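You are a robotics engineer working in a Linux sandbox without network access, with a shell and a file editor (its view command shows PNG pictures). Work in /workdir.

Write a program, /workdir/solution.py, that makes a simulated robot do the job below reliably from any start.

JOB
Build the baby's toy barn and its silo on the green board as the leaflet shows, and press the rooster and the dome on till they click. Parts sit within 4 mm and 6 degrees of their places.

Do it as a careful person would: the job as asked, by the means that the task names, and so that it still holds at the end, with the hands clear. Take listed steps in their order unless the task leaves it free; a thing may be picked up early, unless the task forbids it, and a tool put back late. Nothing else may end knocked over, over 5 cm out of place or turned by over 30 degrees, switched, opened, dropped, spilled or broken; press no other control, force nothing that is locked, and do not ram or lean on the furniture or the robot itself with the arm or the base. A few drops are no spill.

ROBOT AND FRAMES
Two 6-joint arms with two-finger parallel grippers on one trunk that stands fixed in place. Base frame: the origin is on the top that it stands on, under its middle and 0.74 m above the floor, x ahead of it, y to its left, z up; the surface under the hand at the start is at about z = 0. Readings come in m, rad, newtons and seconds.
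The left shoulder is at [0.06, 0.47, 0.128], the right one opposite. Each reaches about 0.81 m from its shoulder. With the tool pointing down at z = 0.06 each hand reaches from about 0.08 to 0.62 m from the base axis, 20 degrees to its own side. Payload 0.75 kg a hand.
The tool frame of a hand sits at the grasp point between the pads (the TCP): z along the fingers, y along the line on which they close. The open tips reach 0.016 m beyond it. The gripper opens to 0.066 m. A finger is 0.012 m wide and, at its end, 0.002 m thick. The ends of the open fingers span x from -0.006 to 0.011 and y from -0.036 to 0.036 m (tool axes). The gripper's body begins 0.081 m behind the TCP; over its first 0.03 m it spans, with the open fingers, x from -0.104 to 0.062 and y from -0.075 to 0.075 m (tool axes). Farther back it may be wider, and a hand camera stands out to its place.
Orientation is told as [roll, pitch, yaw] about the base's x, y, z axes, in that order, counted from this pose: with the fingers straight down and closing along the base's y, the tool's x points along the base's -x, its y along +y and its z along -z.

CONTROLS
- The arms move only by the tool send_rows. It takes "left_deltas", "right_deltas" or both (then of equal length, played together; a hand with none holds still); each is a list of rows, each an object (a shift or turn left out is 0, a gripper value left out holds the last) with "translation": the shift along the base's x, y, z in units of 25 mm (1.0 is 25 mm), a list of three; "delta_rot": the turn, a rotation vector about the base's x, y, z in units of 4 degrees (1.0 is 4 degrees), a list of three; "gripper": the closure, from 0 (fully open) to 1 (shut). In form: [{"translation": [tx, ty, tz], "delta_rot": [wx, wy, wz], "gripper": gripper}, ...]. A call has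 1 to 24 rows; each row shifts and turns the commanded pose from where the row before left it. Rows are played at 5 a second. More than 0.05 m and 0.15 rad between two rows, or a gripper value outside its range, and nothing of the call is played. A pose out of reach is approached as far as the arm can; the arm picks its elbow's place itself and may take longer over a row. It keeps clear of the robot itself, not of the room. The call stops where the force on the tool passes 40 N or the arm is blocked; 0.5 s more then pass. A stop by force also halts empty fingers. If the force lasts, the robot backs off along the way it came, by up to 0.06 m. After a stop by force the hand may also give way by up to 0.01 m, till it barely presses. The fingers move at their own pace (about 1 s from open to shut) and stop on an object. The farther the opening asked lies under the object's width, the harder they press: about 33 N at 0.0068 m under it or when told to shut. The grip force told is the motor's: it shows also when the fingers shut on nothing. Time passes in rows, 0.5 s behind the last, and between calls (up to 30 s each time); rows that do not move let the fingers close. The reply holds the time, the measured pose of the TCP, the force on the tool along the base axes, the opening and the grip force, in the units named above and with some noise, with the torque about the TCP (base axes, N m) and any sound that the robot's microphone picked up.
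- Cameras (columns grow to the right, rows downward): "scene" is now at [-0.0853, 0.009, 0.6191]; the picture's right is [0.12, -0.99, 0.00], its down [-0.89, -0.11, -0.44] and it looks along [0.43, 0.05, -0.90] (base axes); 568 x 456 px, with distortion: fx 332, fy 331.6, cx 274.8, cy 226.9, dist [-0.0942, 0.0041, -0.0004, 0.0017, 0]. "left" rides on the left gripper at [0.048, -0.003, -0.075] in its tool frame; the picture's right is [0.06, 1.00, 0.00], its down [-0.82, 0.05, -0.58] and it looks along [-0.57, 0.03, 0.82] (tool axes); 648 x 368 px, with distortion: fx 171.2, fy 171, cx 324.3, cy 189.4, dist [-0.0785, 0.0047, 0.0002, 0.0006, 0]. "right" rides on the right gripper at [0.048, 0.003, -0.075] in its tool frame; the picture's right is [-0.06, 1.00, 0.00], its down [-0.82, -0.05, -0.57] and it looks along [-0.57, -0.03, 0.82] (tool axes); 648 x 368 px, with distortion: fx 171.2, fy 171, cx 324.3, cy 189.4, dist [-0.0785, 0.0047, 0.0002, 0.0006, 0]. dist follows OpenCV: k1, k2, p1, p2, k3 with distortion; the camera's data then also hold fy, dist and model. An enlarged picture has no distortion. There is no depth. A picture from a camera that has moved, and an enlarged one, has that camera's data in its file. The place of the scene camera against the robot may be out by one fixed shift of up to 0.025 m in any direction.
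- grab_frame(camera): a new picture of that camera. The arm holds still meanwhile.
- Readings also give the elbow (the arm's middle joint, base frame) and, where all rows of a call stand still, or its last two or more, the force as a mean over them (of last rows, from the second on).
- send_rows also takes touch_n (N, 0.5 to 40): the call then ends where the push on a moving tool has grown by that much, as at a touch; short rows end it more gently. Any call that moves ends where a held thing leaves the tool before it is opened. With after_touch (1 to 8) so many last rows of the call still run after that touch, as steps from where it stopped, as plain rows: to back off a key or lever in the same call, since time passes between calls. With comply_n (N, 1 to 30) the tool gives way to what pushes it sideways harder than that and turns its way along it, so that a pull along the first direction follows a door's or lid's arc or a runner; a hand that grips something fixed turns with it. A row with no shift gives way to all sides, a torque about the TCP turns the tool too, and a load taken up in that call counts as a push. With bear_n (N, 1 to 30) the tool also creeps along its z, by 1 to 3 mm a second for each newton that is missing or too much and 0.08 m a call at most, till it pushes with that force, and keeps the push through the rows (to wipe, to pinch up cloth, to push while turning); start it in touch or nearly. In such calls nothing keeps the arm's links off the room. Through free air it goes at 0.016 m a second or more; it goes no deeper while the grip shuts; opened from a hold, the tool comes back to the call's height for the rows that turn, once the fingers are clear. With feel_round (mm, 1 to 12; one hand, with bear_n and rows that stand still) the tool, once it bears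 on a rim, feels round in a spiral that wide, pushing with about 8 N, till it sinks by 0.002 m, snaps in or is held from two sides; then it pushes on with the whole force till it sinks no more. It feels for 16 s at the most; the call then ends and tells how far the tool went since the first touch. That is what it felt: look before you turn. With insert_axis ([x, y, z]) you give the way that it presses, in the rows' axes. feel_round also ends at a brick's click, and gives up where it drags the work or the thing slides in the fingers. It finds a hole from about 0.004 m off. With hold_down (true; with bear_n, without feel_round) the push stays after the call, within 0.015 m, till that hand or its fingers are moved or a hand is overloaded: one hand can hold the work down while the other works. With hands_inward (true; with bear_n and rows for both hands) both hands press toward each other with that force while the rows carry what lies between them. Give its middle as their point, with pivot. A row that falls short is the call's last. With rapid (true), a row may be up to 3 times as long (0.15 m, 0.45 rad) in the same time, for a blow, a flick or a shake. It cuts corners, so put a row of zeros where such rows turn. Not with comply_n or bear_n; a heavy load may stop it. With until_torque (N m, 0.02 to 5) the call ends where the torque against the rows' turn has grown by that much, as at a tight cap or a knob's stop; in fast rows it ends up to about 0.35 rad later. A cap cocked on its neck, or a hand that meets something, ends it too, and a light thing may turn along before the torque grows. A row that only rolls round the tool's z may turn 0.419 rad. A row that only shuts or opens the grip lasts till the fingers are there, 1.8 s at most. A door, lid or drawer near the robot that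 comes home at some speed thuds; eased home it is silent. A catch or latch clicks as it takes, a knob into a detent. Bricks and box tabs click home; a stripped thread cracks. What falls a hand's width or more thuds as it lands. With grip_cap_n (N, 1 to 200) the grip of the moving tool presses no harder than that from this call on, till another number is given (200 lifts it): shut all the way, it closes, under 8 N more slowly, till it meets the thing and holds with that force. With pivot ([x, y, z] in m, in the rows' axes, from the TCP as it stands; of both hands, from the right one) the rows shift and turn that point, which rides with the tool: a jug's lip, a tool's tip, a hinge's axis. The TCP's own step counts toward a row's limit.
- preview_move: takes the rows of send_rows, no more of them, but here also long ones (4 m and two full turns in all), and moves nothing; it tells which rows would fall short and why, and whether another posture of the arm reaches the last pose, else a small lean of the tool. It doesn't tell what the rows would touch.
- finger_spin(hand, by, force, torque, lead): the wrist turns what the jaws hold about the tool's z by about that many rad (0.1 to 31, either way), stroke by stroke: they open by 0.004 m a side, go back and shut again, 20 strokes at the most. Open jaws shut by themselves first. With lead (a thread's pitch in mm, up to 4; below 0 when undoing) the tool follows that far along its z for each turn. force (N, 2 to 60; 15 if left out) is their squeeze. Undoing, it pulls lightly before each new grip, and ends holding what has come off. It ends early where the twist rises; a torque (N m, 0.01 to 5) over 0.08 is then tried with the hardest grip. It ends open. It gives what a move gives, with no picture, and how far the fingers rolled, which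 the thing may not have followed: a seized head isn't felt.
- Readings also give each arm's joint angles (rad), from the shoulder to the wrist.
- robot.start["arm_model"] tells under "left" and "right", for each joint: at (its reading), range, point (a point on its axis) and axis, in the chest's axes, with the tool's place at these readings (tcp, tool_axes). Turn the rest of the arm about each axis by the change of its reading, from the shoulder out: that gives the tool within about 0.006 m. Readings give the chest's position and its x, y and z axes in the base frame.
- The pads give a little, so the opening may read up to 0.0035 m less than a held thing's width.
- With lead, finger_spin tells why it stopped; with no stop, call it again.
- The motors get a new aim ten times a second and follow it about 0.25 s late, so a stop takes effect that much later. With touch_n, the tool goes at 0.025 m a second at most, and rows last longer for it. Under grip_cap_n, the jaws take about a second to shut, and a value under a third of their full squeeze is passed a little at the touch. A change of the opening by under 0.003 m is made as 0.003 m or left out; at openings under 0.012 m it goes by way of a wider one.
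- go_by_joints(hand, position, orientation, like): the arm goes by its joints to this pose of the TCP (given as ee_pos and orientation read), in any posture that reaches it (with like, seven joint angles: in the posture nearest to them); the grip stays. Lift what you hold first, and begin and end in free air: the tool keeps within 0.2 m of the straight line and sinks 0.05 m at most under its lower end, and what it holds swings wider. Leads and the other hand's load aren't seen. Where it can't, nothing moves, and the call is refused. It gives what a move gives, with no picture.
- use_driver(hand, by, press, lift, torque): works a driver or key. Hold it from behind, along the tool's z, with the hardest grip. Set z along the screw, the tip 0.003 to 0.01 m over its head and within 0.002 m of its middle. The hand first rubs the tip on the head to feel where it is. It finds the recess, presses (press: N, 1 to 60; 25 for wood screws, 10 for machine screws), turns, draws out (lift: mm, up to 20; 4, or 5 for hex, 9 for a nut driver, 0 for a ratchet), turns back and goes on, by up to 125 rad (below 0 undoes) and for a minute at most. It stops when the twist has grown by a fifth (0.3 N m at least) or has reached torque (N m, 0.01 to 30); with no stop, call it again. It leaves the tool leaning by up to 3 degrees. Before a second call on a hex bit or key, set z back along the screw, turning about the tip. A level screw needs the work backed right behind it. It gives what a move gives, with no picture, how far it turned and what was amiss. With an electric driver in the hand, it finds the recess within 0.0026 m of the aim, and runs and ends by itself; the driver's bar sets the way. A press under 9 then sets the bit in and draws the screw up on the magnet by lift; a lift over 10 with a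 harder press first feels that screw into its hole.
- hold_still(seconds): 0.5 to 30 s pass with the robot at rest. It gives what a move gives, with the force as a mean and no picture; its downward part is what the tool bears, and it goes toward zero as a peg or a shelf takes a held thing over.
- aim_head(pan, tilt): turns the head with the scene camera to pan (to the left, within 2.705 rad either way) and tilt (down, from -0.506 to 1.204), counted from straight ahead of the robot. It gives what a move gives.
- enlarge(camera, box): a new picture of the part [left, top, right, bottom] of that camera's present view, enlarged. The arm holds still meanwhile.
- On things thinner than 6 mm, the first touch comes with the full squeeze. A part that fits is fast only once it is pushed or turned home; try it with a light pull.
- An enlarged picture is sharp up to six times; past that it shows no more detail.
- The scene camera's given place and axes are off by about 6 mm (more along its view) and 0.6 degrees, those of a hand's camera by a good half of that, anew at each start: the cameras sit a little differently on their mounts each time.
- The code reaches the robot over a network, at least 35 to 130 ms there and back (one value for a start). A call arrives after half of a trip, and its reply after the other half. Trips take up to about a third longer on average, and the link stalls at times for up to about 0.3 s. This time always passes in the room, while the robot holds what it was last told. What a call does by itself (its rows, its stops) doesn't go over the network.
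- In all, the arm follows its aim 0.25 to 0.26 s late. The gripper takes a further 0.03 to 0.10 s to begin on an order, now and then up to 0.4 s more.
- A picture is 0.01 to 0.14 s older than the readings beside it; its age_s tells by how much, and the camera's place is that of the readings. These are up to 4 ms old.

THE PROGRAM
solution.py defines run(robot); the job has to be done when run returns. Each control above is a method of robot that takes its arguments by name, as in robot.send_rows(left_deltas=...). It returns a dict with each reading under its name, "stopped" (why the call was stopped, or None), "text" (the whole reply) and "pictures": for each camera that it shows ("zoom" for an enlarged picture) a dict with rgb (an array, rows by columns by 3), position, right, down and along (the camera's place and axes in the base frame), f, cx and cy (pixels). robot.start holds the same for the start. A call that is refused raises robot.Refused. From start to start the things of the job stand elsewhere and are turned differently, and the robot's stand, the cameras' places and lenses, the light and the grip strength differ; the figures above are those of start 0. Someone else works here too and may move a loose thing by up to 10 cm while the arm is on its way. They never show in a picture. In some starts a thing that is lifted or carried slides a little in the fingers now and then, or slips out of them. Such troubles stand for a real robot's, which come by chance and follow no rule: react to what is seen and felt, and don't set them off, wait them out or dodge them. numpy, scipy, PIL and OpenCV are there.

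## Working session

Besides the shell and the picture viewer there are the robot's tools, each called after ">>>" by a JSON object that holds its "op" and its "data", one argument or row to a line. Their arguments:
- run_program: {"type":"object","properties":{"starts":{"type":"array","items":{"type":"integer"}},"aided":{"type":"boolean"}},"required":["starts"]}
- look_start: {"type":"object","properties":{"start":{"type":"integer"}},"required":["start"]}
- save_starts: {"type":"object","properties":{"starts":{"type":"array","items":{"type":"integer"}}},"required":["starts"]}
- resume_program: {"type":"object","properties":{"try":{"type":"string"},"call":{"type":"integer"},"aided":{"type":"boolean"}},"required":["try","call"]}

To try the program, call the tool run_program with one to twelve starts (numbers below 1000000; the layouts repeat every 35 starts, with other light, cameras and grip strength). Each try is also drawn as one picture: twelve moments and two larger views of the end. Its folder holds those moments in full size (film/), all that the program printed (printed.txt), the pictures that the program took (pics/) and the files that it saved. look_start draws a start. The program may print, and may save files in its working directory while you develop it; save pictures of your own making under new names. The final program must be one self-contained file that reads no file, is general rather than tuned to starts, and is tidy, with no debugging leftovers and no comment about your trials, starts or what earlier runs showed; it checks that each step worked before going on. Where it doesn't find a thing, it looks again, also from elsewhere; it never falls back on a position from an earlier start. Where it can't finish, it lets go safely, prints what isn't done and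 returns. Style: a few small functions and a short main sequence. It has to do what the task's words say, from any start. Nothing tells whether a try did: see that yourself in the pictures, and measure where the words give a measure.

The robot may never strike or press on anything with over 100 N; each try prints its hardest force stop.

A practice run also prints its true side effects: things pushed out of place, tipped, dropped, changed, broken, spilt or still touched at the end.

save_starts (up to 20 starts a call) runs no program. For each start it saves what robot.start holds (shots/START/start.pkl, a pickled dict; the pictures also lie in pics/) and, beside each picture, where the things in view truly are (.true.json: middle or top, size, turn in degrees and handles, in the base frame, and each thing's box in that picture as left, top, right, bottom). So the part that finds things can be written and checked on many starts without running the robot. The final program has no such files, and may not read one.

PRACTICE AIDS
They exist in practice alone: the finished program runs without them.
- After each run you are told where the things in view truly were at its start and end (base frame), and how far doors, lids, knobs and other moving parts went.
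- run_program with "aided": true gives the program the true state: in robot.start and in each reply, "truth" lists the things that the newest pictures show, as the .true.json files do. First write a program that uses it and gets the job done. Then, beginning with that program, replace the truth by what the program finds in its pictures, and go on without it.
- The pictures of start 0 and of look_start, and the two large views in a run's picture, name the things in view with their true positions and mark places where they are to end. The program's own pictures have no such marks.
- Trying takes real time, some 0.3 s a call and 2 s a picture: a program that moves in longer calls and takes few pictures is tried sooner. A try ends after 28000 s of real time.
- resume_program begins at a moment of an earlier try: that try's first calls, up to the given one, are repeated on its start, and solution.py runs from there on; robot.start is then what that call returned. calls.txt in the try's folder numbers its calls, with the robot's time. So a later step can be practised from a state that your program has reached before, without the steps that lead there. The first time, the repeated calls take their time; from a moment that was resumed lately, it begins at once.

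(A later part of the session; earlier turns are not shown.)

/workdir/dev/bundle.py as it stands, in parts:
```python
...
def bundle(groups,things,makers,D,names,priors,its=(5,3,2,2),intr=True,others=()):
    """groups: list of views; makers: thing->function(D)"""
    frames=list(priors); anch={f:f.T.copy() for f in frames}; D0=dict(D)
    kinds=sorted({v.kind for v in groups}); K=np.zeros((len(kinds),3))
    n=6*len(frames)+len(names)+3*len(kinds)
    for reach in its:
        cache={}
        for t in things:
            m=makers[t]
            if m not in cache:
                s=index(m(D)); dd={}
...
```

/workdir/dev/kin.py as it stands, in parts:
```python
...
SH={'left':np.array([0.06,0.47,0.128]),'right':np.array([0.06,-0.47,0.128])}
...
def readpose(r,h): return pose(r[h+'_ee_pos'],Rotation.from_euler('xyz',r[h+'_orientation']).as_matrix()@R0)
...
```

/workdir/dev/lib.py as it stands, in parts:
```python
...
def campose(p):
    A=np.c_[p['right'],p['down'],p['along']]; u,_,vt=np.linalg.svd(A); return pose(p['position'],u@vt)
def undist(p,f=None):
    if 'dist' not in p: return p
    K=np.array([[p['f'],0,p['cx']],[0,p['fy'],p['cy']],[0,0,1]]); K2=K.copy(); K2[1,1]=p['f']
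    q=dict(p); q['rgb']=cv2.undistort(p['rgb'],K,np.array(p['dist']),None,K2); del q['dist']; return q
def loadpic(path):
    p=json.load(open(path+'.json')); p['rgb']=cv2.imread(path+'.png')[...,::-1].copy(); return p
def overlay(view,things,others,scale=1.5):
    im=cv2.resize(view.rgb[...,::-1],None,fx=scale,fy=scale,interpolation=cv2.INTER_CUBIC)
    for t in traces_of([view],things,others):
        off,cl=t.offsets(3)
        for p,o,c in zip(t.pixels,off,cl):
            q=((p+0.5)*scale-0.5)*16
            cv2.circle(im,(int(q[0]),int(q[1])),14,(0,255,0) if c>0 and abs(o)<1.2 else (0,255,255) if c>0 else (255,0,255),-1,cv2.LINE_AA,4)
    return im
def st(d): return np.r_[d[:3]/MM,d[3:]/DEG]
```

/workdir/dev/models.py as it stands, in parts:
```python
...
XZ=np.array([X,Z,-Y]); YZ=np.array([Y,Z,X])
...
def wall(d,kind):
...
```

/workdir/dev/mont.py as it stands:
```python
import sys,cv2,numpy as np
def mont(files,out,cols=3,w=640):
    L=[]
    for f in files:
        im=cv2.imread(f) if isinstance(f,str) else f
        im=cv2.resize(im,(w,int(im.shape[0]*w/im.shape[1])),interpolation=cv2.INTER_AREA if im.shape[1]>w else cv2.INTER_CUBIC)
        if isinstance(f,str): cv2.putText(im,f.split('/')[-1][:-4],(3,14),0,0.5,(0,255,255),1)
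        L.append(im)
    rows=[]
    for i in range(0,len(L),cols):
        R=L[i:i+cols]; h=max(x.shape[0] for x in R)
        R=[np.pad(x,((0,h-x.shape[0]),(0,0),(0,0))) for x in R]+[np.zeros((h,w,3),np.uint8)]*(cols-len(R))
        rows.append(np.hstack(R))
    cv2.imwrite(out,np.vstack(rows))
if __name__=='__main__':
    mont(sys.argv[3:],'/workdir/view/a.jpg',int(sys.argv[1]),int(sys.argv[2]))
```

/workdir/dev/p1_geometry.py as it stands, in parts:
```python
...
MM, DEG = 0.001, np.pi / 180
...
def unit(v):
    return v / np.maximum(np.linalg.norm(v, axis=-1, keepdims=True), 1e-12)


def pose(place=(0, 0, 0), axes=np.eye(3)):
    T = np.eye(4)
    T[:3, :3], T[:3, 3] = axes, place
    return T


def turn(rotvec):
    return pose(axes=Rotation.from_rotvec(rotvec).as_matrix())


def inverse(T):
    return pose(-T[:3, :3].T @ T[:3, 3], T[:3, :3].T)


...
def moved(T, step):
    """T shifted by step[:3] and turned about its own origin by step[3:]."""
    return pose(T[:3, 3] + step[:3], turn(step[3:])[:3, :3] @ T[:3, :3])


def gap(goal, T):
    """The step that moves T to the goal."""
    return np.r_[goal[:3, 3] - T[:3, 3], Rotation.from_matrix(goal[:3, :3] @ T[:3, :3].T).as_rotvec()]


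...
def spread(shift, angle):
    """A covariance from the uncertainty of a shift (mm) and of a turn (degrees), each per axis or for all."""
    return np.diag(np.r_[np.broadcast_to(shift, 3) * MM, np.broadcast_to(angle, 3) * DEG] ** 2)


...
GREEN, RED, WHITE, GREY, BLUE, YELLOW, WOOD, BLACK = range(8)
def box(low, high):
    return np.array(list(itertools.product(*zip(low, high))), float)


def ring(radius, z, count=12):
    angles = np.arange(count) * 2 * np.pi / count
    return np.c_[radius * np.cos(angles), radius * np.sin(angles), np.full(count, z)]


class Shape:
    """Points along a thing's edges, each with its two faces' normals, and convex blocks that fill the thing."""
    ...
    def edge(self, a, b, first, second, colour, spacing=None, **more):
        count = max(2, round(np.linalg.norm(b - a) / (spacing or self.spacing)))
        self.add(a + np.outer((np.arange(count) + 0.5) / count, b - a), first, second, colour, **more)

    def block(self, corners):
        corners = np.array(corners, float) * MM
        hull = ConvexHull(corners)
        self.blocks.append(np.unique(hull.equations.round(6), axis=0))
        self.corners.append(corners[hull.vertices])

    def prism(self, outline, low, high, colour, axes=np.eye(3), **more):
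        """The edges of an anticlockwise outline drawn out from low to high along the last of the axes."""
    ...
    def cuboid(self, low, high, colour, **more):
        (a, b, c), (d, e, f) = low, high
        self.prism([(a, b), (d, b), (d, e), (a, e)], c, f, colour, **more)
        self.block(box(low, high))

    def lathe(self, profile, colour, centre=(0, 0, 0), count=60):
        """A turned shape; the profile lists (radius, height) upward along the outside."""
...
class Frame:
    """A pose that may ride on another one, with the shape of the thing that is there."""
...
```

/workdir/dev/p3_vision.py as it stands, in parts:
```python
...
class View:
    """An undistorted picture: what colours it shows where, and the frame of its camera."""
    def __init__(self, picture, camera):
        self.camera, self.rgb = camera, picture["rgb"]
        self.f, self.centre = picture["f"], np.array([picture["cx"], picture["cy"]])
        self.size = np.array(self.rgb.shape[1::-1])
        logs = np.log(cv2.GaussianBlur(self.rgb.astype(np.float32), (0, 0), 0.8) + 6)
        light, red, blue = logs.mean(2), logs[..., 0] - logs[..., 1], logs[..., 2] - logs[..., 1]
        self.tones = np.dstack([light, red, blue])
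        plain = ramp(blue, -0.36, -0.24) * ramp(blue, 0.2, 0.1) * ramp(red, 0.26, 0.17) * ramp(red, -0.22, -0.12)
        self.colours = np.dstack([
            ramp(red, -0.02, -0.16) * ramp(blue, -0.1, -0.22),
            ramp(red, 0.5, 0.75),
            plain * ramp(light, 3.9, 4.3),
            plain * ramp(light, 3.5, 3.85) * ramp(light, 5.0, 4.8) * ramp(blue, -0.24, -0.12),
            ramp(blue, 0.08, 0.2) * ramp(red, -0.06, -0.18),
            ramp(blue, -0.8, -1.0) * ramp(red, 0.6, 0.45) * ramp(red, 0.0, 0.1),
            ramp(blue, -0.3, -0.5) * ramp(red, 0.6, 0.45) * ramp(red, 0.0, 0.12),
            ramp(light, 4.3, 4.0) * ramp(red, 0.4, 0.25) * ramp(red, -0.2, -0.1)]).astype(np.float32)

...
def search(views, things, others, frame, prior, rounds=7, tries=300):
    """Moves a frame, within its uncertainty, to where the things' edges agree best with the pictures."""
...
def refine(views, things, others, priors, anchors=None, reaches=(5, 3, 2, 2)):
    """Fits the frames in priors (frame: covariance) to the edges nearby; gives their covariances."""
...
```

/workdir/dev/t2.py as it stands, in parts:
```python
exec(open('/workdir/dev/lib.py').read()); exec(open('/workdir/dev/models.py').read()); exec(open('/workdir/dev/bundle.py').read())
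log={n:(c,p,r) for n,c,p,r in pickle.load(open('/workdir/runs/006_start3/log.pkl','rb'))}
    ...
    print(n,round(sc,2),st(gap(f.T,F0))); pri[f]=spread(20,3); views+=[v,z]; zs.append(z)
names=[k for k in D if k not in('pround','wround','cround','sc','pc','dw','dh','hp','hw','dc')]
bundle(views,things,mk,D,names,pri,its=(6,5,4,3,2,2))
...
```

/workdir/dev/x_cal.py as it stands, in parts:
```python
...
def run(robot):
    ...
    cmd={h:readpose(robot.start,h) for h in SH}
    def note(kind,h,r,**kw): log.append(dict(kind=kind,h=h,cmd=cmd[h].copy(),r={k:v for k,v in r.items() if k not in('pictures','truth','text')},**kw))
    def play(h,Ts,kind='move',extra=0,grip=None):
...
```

```bash
cd /workdir; sed -i "s/'hp','hw','dc')\]/'hp','hw','dc','pl','wh','hh','dhh','mh','pinz')]/; s/^names=/D.update(bh=19,sx0=-110,sx1=30,kz=42,rz=60,ky=42,cz=87,winz0=32,winz1=64)\nnames=/" dev/t2.py; sed -i "s#^mont.*#mont([overlay(zs[i],things,things) for i in (1,2,4,6,7,9,10,11,12)],'/workdir/view/a.jpg',3,660)#" dev/t2.py; python3 dev/t2.py | tail -6
```

```text
reach 2 n 22215 mad 0.321
bh=21.15(0.13), sx0=-110.10(0.08), sx1=29.92(0.13), sy=48.06(0.05), sw=10.50(0.04), px=100.18(0.15), pr=5.06(0.05), core=5.24(0.07), bar=3.50(0.02), pw=9.87(0.01), wl=64.17(0.06), el=42.12(0.05), wt=3.02(0.02), df=6.19(0.06), winx=26.19(0.10), winw=13.72(0.06), winz0=30.08(0.28), winz1=64.09(0.11), rl=87.00(0.08), rw=64.55(0.06), re=6.77(0.19), ky=42.05(0.07), kz=42.98(0.15), rz=60.73(0.21), cw=15.02(0.04), cz=86.91(0.15), pinr=2.78(0.08), dr=25.07(0.05), dhole=6.72(0.08), mr=26.10(0.09), ms=12.98(0.46), mr2=26.04(0.09)
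full [-0.73 -0.28] 0.0051
scene [-0.52 -0.86] 0.0042
zoom [-0.69  0.44] 0.0043
[-2.74 -5.81 -6.2  -0.41 -0.4  -0.05]
```

View /workdir/view/a.jpg

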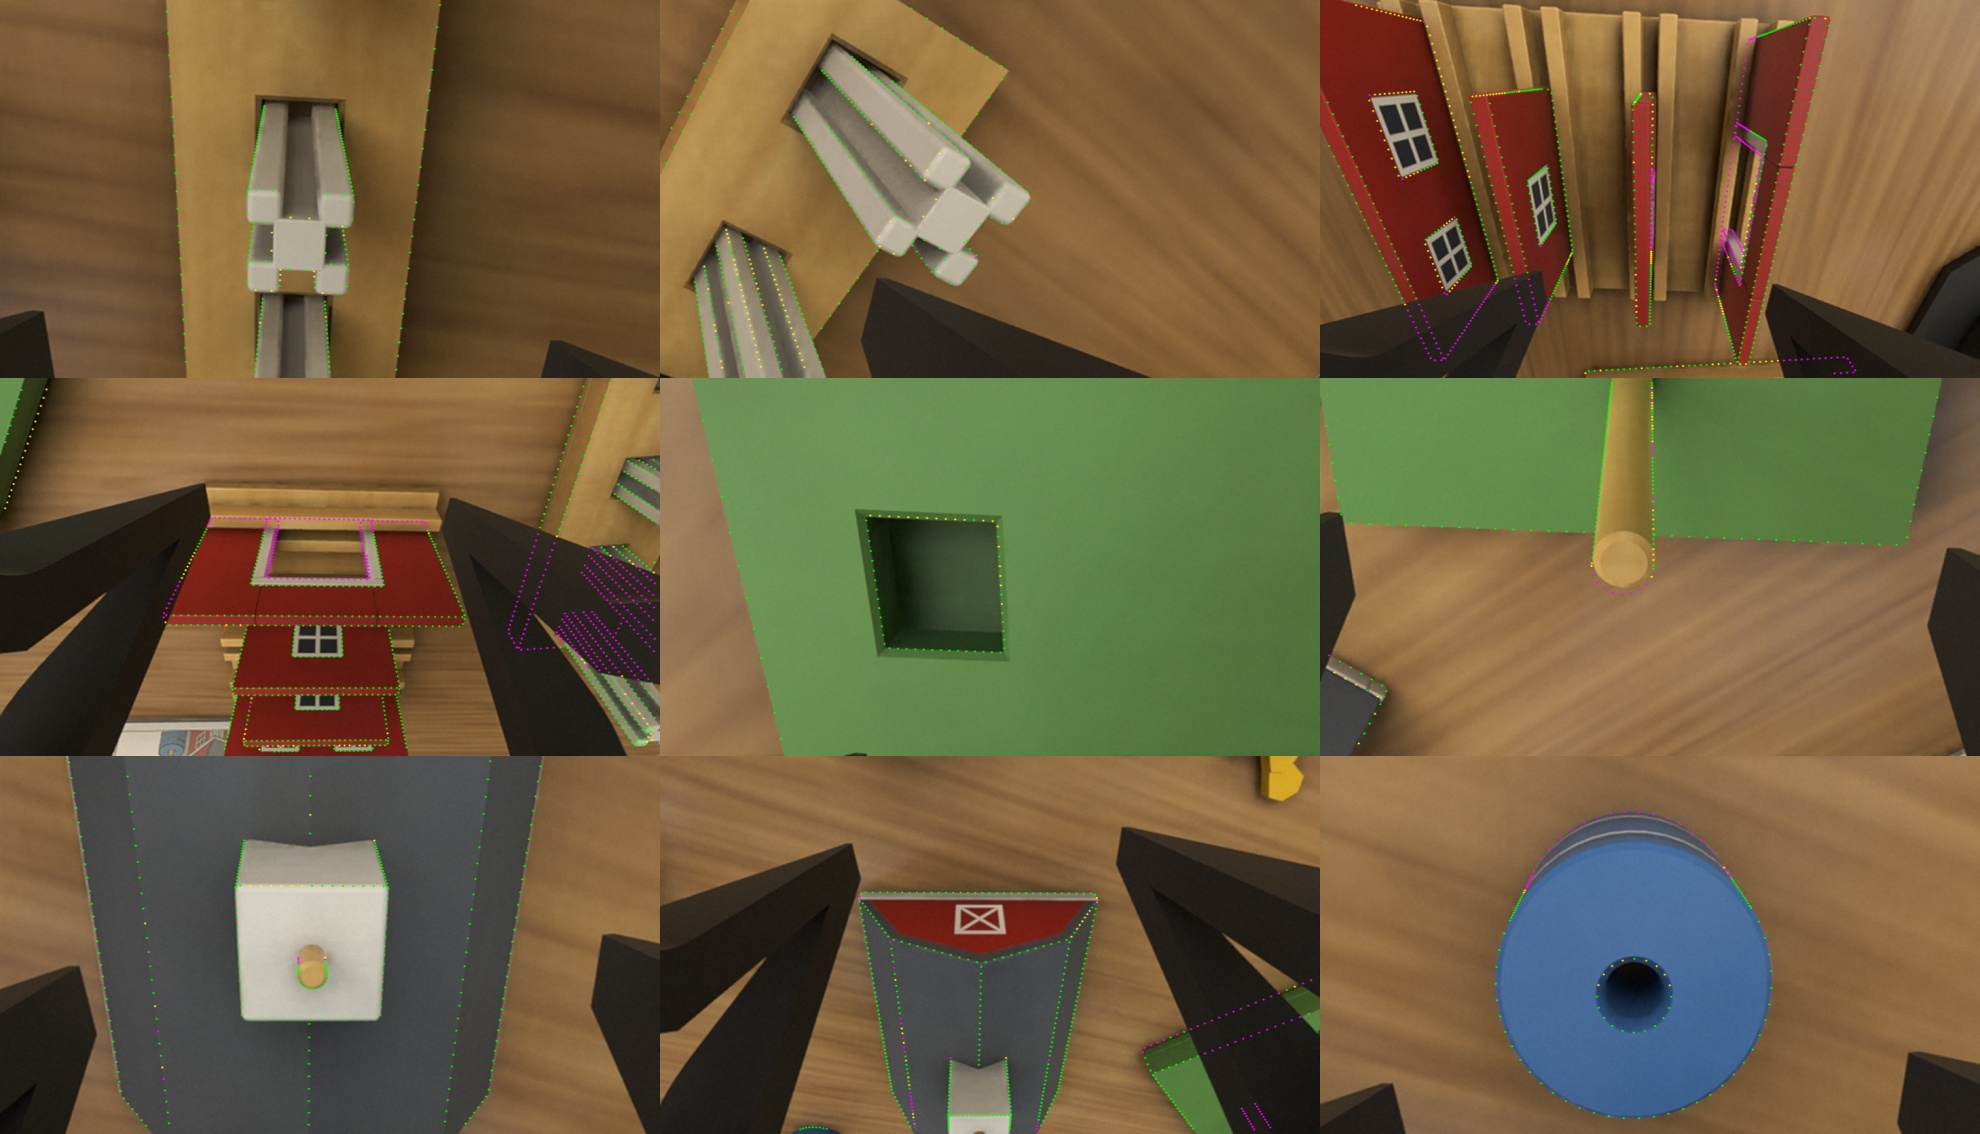

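```bash
cd /workdir
cat > dev/t3.py <<'E'
exec(open('/workdir/dev/lib.py').read()); exec(open('/workdir/dev/kin.py').read())
log=pickle.load(open('/workdir/runs/007_start29/log.pkl','rb'))
L=[]
for e in log:
    if e['kind'].startswith('finger'):
        p=e['pic']; im=cv2.imdecode(p['rgb'],1)
        print(e['h'],e['kind'],e['r'][e['h']+'_width'],e['r'][e['h']+'_grip_force'],p['f'],p['cx'],p['cy'],(inverse(readpose(e['r'],e['h']))@campose(p))[:3].round(4).tolist() if len(L)%14==0 else '')
        L.append((255*(im/255.)**0.55).astype(np.uint8))
mont([L[0],L[4],L[8],L[1],L[5],L[9]],'/workdir/view/a.jpg',3,648)
E
python3 dev/t3.py
```

```text
left finger 0.0661 0.1 561.1 321.9 239.4 [[0.0608, -0.8161, -0.5747, 0.0485], [0.9981, 0.0486, 0.0367, -0.0033], [-0.002, -0.5759, 0.8175, -0.0756]]
left fingerfull 0.0661 0.1 115.2 326.9 190.5 
left finger 0.0459 0.1 561.1 321.9 239.4 
left fingerfull 0.0459 0.1 115.2 326.9 190.5 
left finger 0.033 0.2 561.1 321.9 239.4 
left fingerfull 0.033 0.2 115.2 326.9 190.5 
left finger 0.0199 0.0 561.1 321.9 239.4 
left fingerfull 0.0199 0.0 115.2 326.9 190.5 
left finger 0.0059 0.0 561.1 321.9 239.4 
left fingerfull 0.0059 0.0 115.2 326.9 190.5 
left finger 0.0 25.5 561.1 321.9 239.4 
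left fingerfull 0.0 25.5 115.2 326.9 190.5 
left finger 0.0661 0.0 561.1 321.9 239.4 
left fingerfull 0.0661 0.0 115.2 326.9 190.5 
right finger 0.0661 0.0 561.1 321.9 239.4 [[-0.0599, -0.8162, -0.5746, 0.0479], [0.9982, -0.0488, -0.0347, 0.0027], [0.0003, -0.5757, 0.8177, -0.0743]]
right fingerfull 0.0661 0.0 115.2 326.9 190.5 
right finger 0.0459 0.0 561.1 321.9 239.4 
right fingerfull 0.0459 0.0 115.2 326.9 190.5 
right finger 0.033 0.1 561.1 321.9 239.4 
right fingerfull 0.033 0.1 115.2 326.9 190.5 
right finger 0.0199 0.1 561.1 321.9 239.4 
right fingerfull 0.0199 0.1 115.2 326.9 190.5 
right finger 0.0059 0.0 561.1 321.9 239.4 
right fingerfull 0.0059 0.0 115.2 326.9 190.5 
right finger 0.0 26.0 561.1 321.9 239.4 
right fingerfull 0.0 26.0 115.2 326.9 190.5 
right finger 0.0661 0.2 561.1 321.9 239.4 
right fingerfull 0.0661 0.2 115.2 326.9 190.5 
```

View /workdir/view/a.jpg

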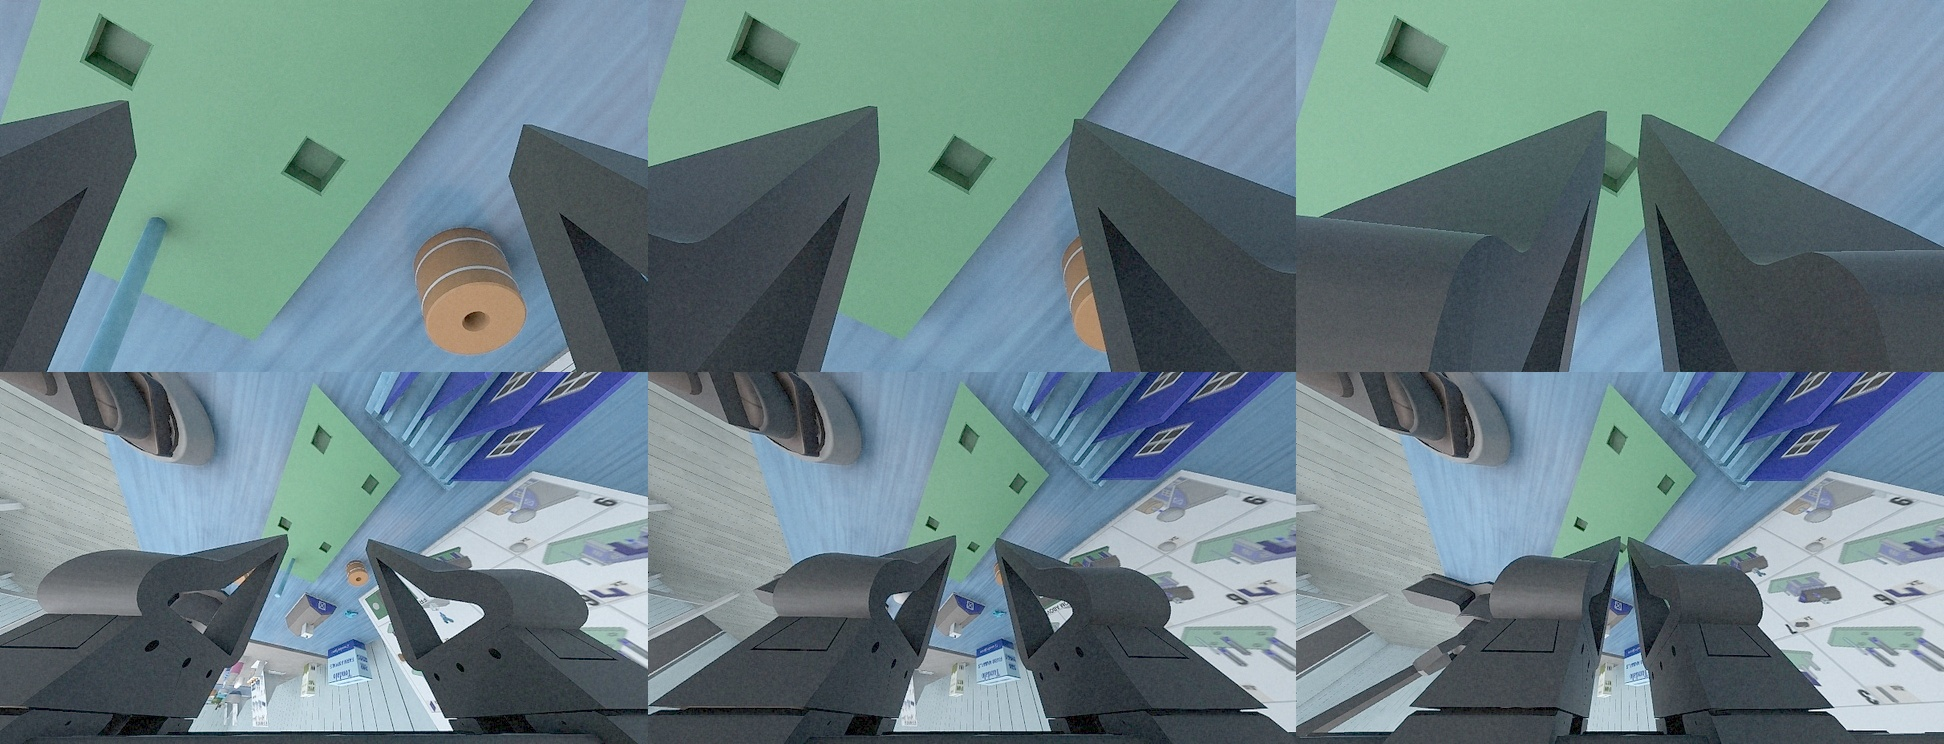

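```bash
cd /workdir; cat > dev/t4.py <<'E'
exec(open('/workdir/dev/lib.py').read()); exec(open('/workdir/dev/kin.py').read()); exec(open('/workdir/dev/bundle.py').read())
log=pickle.load(open('/workdir/runs/007_start29/log.pkl','rb'))
D=dict(ax=11.,az=15.,bx=1.5,bz=15.,ay=.15,th=2.,cx=2.6,cy=2.8,dx=-4.5,dy=.6)
def finger(d,s):
    S=Shape(1.5); m=np.array([1,s,1])
    A=np.array([d['ax'],d['ay'],d['az']]); B=np.array([d['bx'],d['ay'],d['bz']]); A2=A+(0,d['th'],0)
    S.edge(A*m,B*m,Z,-Y*m,BLACK,spacing=1)
    u=np.array([d['cx'],d['cy'],-10]); S.edge(A2*m,(A2+2.0*u)*m,unit(np.cross(Y,u))*-1*m,unit(np.cross(X,u))*m,BLACK)
    u=np.array([d['dx'],d['dy'],-10]); S.edge(B*m,(B+3*u)*m,unit(np.cross(Y,u))*m,-unit(np.cross(X,u))*m,BLACK)
    return S
FM={1:lambda d:finger(d,1),-1:lambda d:finger(d,-1)}
print(finger(D,1).edges[[0,12,-1],3:9])
mounts={}
for h in SH:
    M=[]
    for s in range(35):
        d=pickle.load(open(f'/workdir/shots/{s}/start.pkl','rb')); M.append(inverse(readpose(d,h))@campose(d['pictures'][h]))
    mounts[h]=moved(M[0],np.mean([gap(m,M[0]) for m in M],0)); print(h,st(np.std([gap(m,M[0]) for m in M],0)),mounts[h].round(5).tolist())
views=[];things=[];mk={};pri={}; cams=[]
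# every view gets its own place in space so that only its own fingers are seen
def add(p,h,w,cam,kind):
    k=len(views); base=Frame(pose((k*1000.,0,0)),None)
    fs=[Frame(pose((0,s*w/2,0)),base,FM[s](D)) for s in (1,-1)]
    return fs
res=[]
def fingers(w): return [Frame(pose((0,s*w/2,0)),None,FM[s](D)) for s in (1,-1)]
_tr=traces_of
def traces_of(views,things,others):
    return [t for v in views for t in _tr([v],v.own,[])]
for h in SH:
    cam=Frame(mounts[h].copy()); pri[cam]=spread(3,.3); vs=[]
    for e in log:
        if e['kind']=='finger' and e['h']==h and e['r'][h+'_width']>0.01:
            p=dict(e['pic']); p['rgb']=cv2.imdecode(p['rgb'],1); p['cx']-=.5;p['cy']-=.5
            v=View(p,cam); v.kind='zoom'; v.own=fingers(e['r'][h+'_width']); vs.append(v)
    search(vs,0,0,cam,spread(3,.1)); refine(vs,0,0,{cam:spread(3,.1)}); print(h,st(gap(cam.T,mounts[h]))); views+=vs
    for s in range(35):
        d=pickle.load(open(f'/workdir/shots/{s}/start.pkl','rb')); p=undist(d['pictures'][h]); p['cx']-=.5;p['cy']-=.5
        p['rgb']=p['rgb'][120:260,220:430]; p['cx']-=220; p['cy']-=120
        cam=Frame(mounts[h].copy()); v=View(p,cam); v.kind='full'; v.own=fingers(d[h+'_width'])
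        search([v],0,0,cam,spread(3,.1)); refine([v],0,0,{cam:spread(3,.1)}); cams.append((h,cam)); res.append(st(gap(cam.T,mounts[h])))
res=np.array(res); print(res[:35].mean(0),res[:35].std(0),res[35:].mean(0),res[35:].std(0)); print(res[:6])
for v in views:
    for f,s in zip(v.own,(1,-1)): mk[f]=FM[s]; things.append(f)
bundle(views,things,mk,D,['bx','bz','ay','th','cx','cy','dx','dy'],pri,intr=False)
for c in pri: print(c.T[:3,3])
mont([overlay(v,0,0) for v in views[:3]],'/workdir/view/a.jpg',3,660)
E
python3 dev/t4.py
```

```text
[[ 0.    0.    1.   -0.   -1.   -0.  ]
 [ 0.97 -0.    0.25 -0.    0.96  0.27]
 [-0.91  0.    0.41  0.   -1.   -0.06]]
left [0.55 0.44 0.28 0.06 0.06 0.05] [[0.06021, -0.81659, -0.57407, 0.04808], [0.99819, 0.04931, 0.03456, -0.00292], [9e-05, -0.57511, 0.81807, -0.07559], [0.0, 0.0, 0.0, 1.0]]
right [0.35 0.21 0.42 0.06 0.06 0.06] [[-0.05961, -0.81668, -0.57401, 0.04791], [0.99822, -0.04867, -0.03442, 0.00289], [0.00018, -0.57504, 0.81813, -0.07403], [0.0, 0.0, 0.0, 1.0]]
left [-0.09 -0.32  1.24  0.07 -0.06 -0.05]
right [ 6.46  1.41  1.01 -0.01  0.04  0.05]
[ 3.1   0.59 -0.44  0.01  0.01 -0.01] [2.93 2.03 2.82 0.04 0.03 0.06] [ 3.33 -0.04 -2.01 -0.02  0.02  0.04] [2.88 2.08 3.44 0.03 0.02 0.04]
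[[ 5.81  2.86 -3.5  -0.03  0.02  0.01]
 [ 4.18  1.09 -0.69 -0.02  0.01 -0.04]
 [-0.62  2.06  0.22  0.04  0.03 -0.09]
 [ 5.16  3.3  -2.16 -0.04  0.02 -0.01]
 [ 2.77  4.38 -0.68  0.01 -0.02 -0.08]
 [ 4.35  3.21 -1.59 -0.01  0.03  0.01]]
reach 5 n 734 mad 0.326
reach 3 n 897 mad 0.26
reach 2 n 887 mad 0.223
reach 2 n 900 mad 0.194
bx=0.86(0.30), bz=15.02(0.31), ay=-0.01(0.06), th=1.35(0.88), cx=1.97(0.21), cy=4.62(0.62), dx=-3.55(0.13), dy=0.99(0.05)
zoom [0. 0.] 0.0000
[ 0.05 -0.   -0.07]
[ 0.05  0.01 -0.07]
```

```bash
cd /workdir; cat >> dev/models.py <<'E'
D.update(bh=20,sx0=-110,sx1=30,kz=42,rz=60,ky=42,re=6,cz=87,winz0=36,winz1=64,sw=10.5,core=5.2,bar=3.55,wl=64.3,el=42.3,winx=26,winw=14,df=6,dhole=6.7,ms=13,pinr=2.8)
RO=[(-6,18),(5,18),(13,23.5),(14,31),(15,45),(12,48),(8.6,45),(6.4,34.5),(-7,34.5),(-10,44.5),(-16,48),(-22,43.6),(-23,34.2)]
for i,(x,z) in enumerate(RO): D[f'ox{i}']=x; D[f'oz{i}']=z
CO=[(16,46.5),(17,50),(13,52),(8.5,50.5),(8.5,46.5)]
for i,(x,z) in enumerate(CO): D[f'kx{i}']=x; D[f'kz{i}']=z
D.update(ot=4.,oh=12.5,ocr=4.,och=18.5,ob=4.2,orr=9.,kt=2.)
D.update(sb=8.,s_in=4.,s_out=11.,sl=70.)
def rooster(d):
    s=Shape(1.5); t=d['ot']; r=d['orr']
    o=[(d[f'ox{i}'],d[f'oz{i}']) for i in range(len(RO))]
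    s.prism(o,-t,t,YELLOW,XZ,rounding=.3)
    for ids in ((0,1,2,3,7,8),(3,4,5,6,7),(0,8,9,10,11,12)): s.block([(o[i][0],y,o[i][1]) for i in ids for y in(-t,t)])
    s.prism([(d[f'kx{i}'],d[f'kz{i}']) for i in range(len(CO))],-d['kt'],d['kt'],RED,XZ)
    s.lathe([(d['ob']-1.2,1.2),(d['ob'],0),(r,0),(r,d['oh']),(d['ocr'],d['och'])],YELLOW,count=40)
    s.block(np.vstack([ring(r,0.5),ring(r,d['oh']),ring(d['ocr'],d['och'])]))
    return s
def stand(d):
    s=Shape(5); s.cuboid((-70,-97,0),(70,97,d['sb']),WOOD)
    for y in (-75,-25,25,75):
        s.cuboid((-d['sl'],y+d['s_in'],d['sb']),(d['sl'],y+d['s_out'],22),WOOD); s.cuboid((-d['sl'],y-d['s_out'],d['sb']),(d['sl'],y-d['s_in'],22),WOOD)
    return s
def fingerocc(side):
    s=Shape(); s.block(np.array([(-2,0,16),(8,0,16),(-2,2,16),(8,2,16),(-28,4,-45),(26,4,-45),(26,32,-45),(-28,22,-45)])*(1,side,1)); s.block(box((-28,4,-81),(28,42,-45))*(1,side,1)); return s
E
cat > dev/t5.py <<'E'
exec(open('/workdir/dev/lib.py').read()); exec(open('/workdir/dev/models.py').read()); exec(open('/workdir/dev/bundle.py').read())
log={n:(c,p,r) for n,c,p,r in pickle.load(open('/workdir/runs/006_start3/log.pkl','rb'))}
_,Ts,camT,zw=pickle.load(open('/workdir/dev/b6.pkl','rb'))
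mk={}
def T(Tm,m,par=None):
    f=Frame(Tm,par,m(D)); mk[f]=m; return f
WM={k:(lambda d,k=k:wall(d,k)) for k in('win','end','door')}
things=[T(Tm,m) for Tm,m in zip(Ts,[board,holder,roof,dome]+[post]*4+[WM[k] for k in('win','end','end','door')]+[drum]*2)]
RR=T(pose((.143,-.086,.006))@turn(-177*DEG*Z)@turn(100*DEG*X)@pose((0.001,0,-.026)),rooster)
S=T(pose((.388,.383,0))@turn(-89*DEG*Z),stand)
def half(p): p=dict(p); p['cx']-=.5; p['cy']-=.5; return p
cam=Frame(camT)
views=[View(half(loadpic(f'/workdir/runs/004_start3/pics/{n:03d}_zoom')),cam) for n in (6,7,8,9,10,11,12)]
for v in views: v.kind='scene'
refine(views,things,things,{cam:spread(10,1)})
search(views,[RR],[],RR,spread((2,2,.5),2)); refine(views,[RR],[],{RR:spread((2,2,.5),2)})
pri={cam:spread(20,2)}
for t in things+[S]: pri[t]=spread((.4,.4,.01),(.01,.01,.4))
for t in things[4:12]: pri[t]=spread((.4,.4,.3),.4)
pri[RR]=spread((3,3,1),3)
zs=[]; things+=[S]
for i,n in enumerate(n for n in log if n.endswith('_full') and log[n][0]!='scene'):
    c,p,r=log[n]; f=Frame(zw[i]); v=View(half(undist(p)),Frame(inverse(campose(log[n[:-5]][1]))@campose(p),f)); v.kind='full'
    z=View(half(log[n[:-5]][1]),f); z.kind='zoom'
    if 'roo' in n:
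        refine([v],things,things,{f:spread(10,2)}); search([z,v],things+[RR],things,f,spread(2,.5)); refine([z,v],things+[RR],things,{f:spread(10,2)})
    pri[f]=spread(20,3); views+=[v,z]; zs.append(z)
things+=[RR]
names=[k for k in D if k not in('pround','wround','cround','sc','pc','dw','dh','hp','hw','dc','pl','wh','hh','dhh','mh','pinz','bh','orr','sb')]
bundle(views,things,mk,D,names,pri,its=(8,8,6,5,4,3,2,2))
print(RR.T)
mont([overlay(v,things,things) for v in (zs[4],views[1],views[4],zs[13],zs[14],zs[15])],'/workdir/view/a.jpg',3,660)
E
python3 dev/t5.py | tail -9
```

```text
Traceback (most recent call last):
  File "/workdir/dev/t5.py", line 30, in <module>
    bundle(views,things,mk,D,names,pri,its=(8,8,6,5,4,3,2,2))
    ~~~~~~^^^^^^^^^^^^^^^^^^^^^^^^^^^^^^^^^^^^^^^^^^^^^^^^^^^
  File "<string>", line 18, in bundle
ValueError: operands could not be broadcast together with shapes (2603,3) (2513,3) 
```

View /workdir/view/a.jpg

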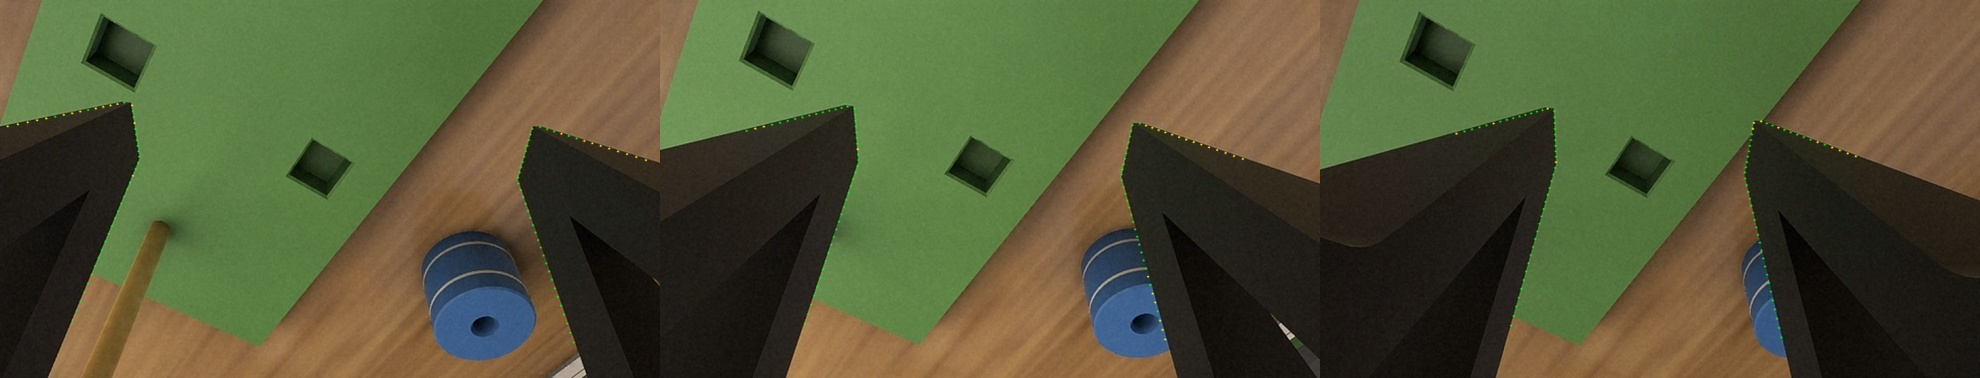

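```bash
cd /workdir; sed -i 's/^    frames=list(priors); anch=/    for k in names: D[k]+=np.random.uniform(.004,.01)\n    frames=list(priors); anch=/' dev/bundle.py; sed -i 's/ramp(light, 4.3, 4.0) \* ramp(red, 0.4, 0.25) \* ramp(red, -0.2, -0.1)/ramp(light, 4.25, 3.95) * ramp(red, 0.6, 0.45)/' dev/p3_vision.py; python3 dev/t4.py | tail -4; python3 dev/t5.py | tail -9
```

```text
bx=1.04(0.21), bz=15.06(0.27), ay=-0.01(0.05), th=2.03(0.53), cx=2.04(0.16), cy=4.32(0.42), dx=-3.54(0.12), dy=0.99(0.04)
zoom [0. 0.] 0.0000
[ 0.05 -0.   -0.07]
[ 0.05  0.01 -0.07]
reach 2 n 28060 mad 0.316
sx0=-110.27(0.09), sx1=29.92(0.14), sy=48.29(0.06), sw=10.66(0.04), px=100.21(0.15), pr=5.06(0.05), core=5.24(0.07), bar=3.51(0.02), pw=9.87(0.01), wl=64.10(0.05), el=42.14(0.05), wt=3.05(0.02), df=6.16(0.06), winx=26.19(0.10), winw=13.66(0.06), winz0=33.84(0.25), winz1=64.28(0.10), rl=87.22(0.08), rw=64.59(0.06), re=6.06(0.18), ky=42.04(0.07), kz=42.32(0.14), rz=59.94(0.19), cw=15.00(0.04), cz=86.06(0.14), pinr=2.78(0.09), dr=24.86(0.05), dhole=6.49(0.10), mr=26.06(0.09), ms=12.91(0.48), mr2=25.98(0.09), ox0=-6.31(0.25), oz0=18.31(0.29), ox1=5.33(0.34), oz1=17.03(0.20), ox2=12.97(0.19), oz2=22.88(0.22), ox3=14.35(0.19), oz3=30.24(0.32), ox4=14.50(0.30), oz4=44.09(0.27), ox5=11.33(0.43), oz5=46.75(0.25), ox6=7.93(0.32), oz6=43.99(0.42), ox7=5.89(0.25), oz7=34.03(0.22), ox8=-7.27(0.23), oz8=33.45(0.22), ox9=-10.92(0.32), oz9=44.04(0.34), ox10=-17.91(0.39), oz10=46.69(0.21), ox11=-23.44(0.28), oz11=42.14(0.35), ox12=-23.69(0.22), oz12=33.36(0.25), kx0=14.44(0.37), kz0=45.43(0.32), kx1=15.24(0.34), kz1=49.57(0.52), kx2=11.41(0.83), kz2=51.48(0.31), kx3=6.58(0.34), kz3=49.77(0.40), kx4=8.39(0.42), kz4=45.41(0.25), ot=2.55(0.06), oh=11.88(0.22), ocr=3.94(1.86), och=18.46(2.37), ob=3.45(0.30), kt=1.88(0.19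), s_in=3.94(0.04), s_out=11.74(0.04), sl=69.73(0.07)
full [-0.11 -0.07] -0.0005
scene [ 0.49 -0.31] 0.0022
zoom [0.07 0.13] -0.0005
[[-1.    0.01 -0.04  0.14]
 [-0.04  0.17  0.98 -0.11]
 [ 0.02  0.99 -0.17  0.01]
 [ 0.    0.    0.    1.  ]]
```

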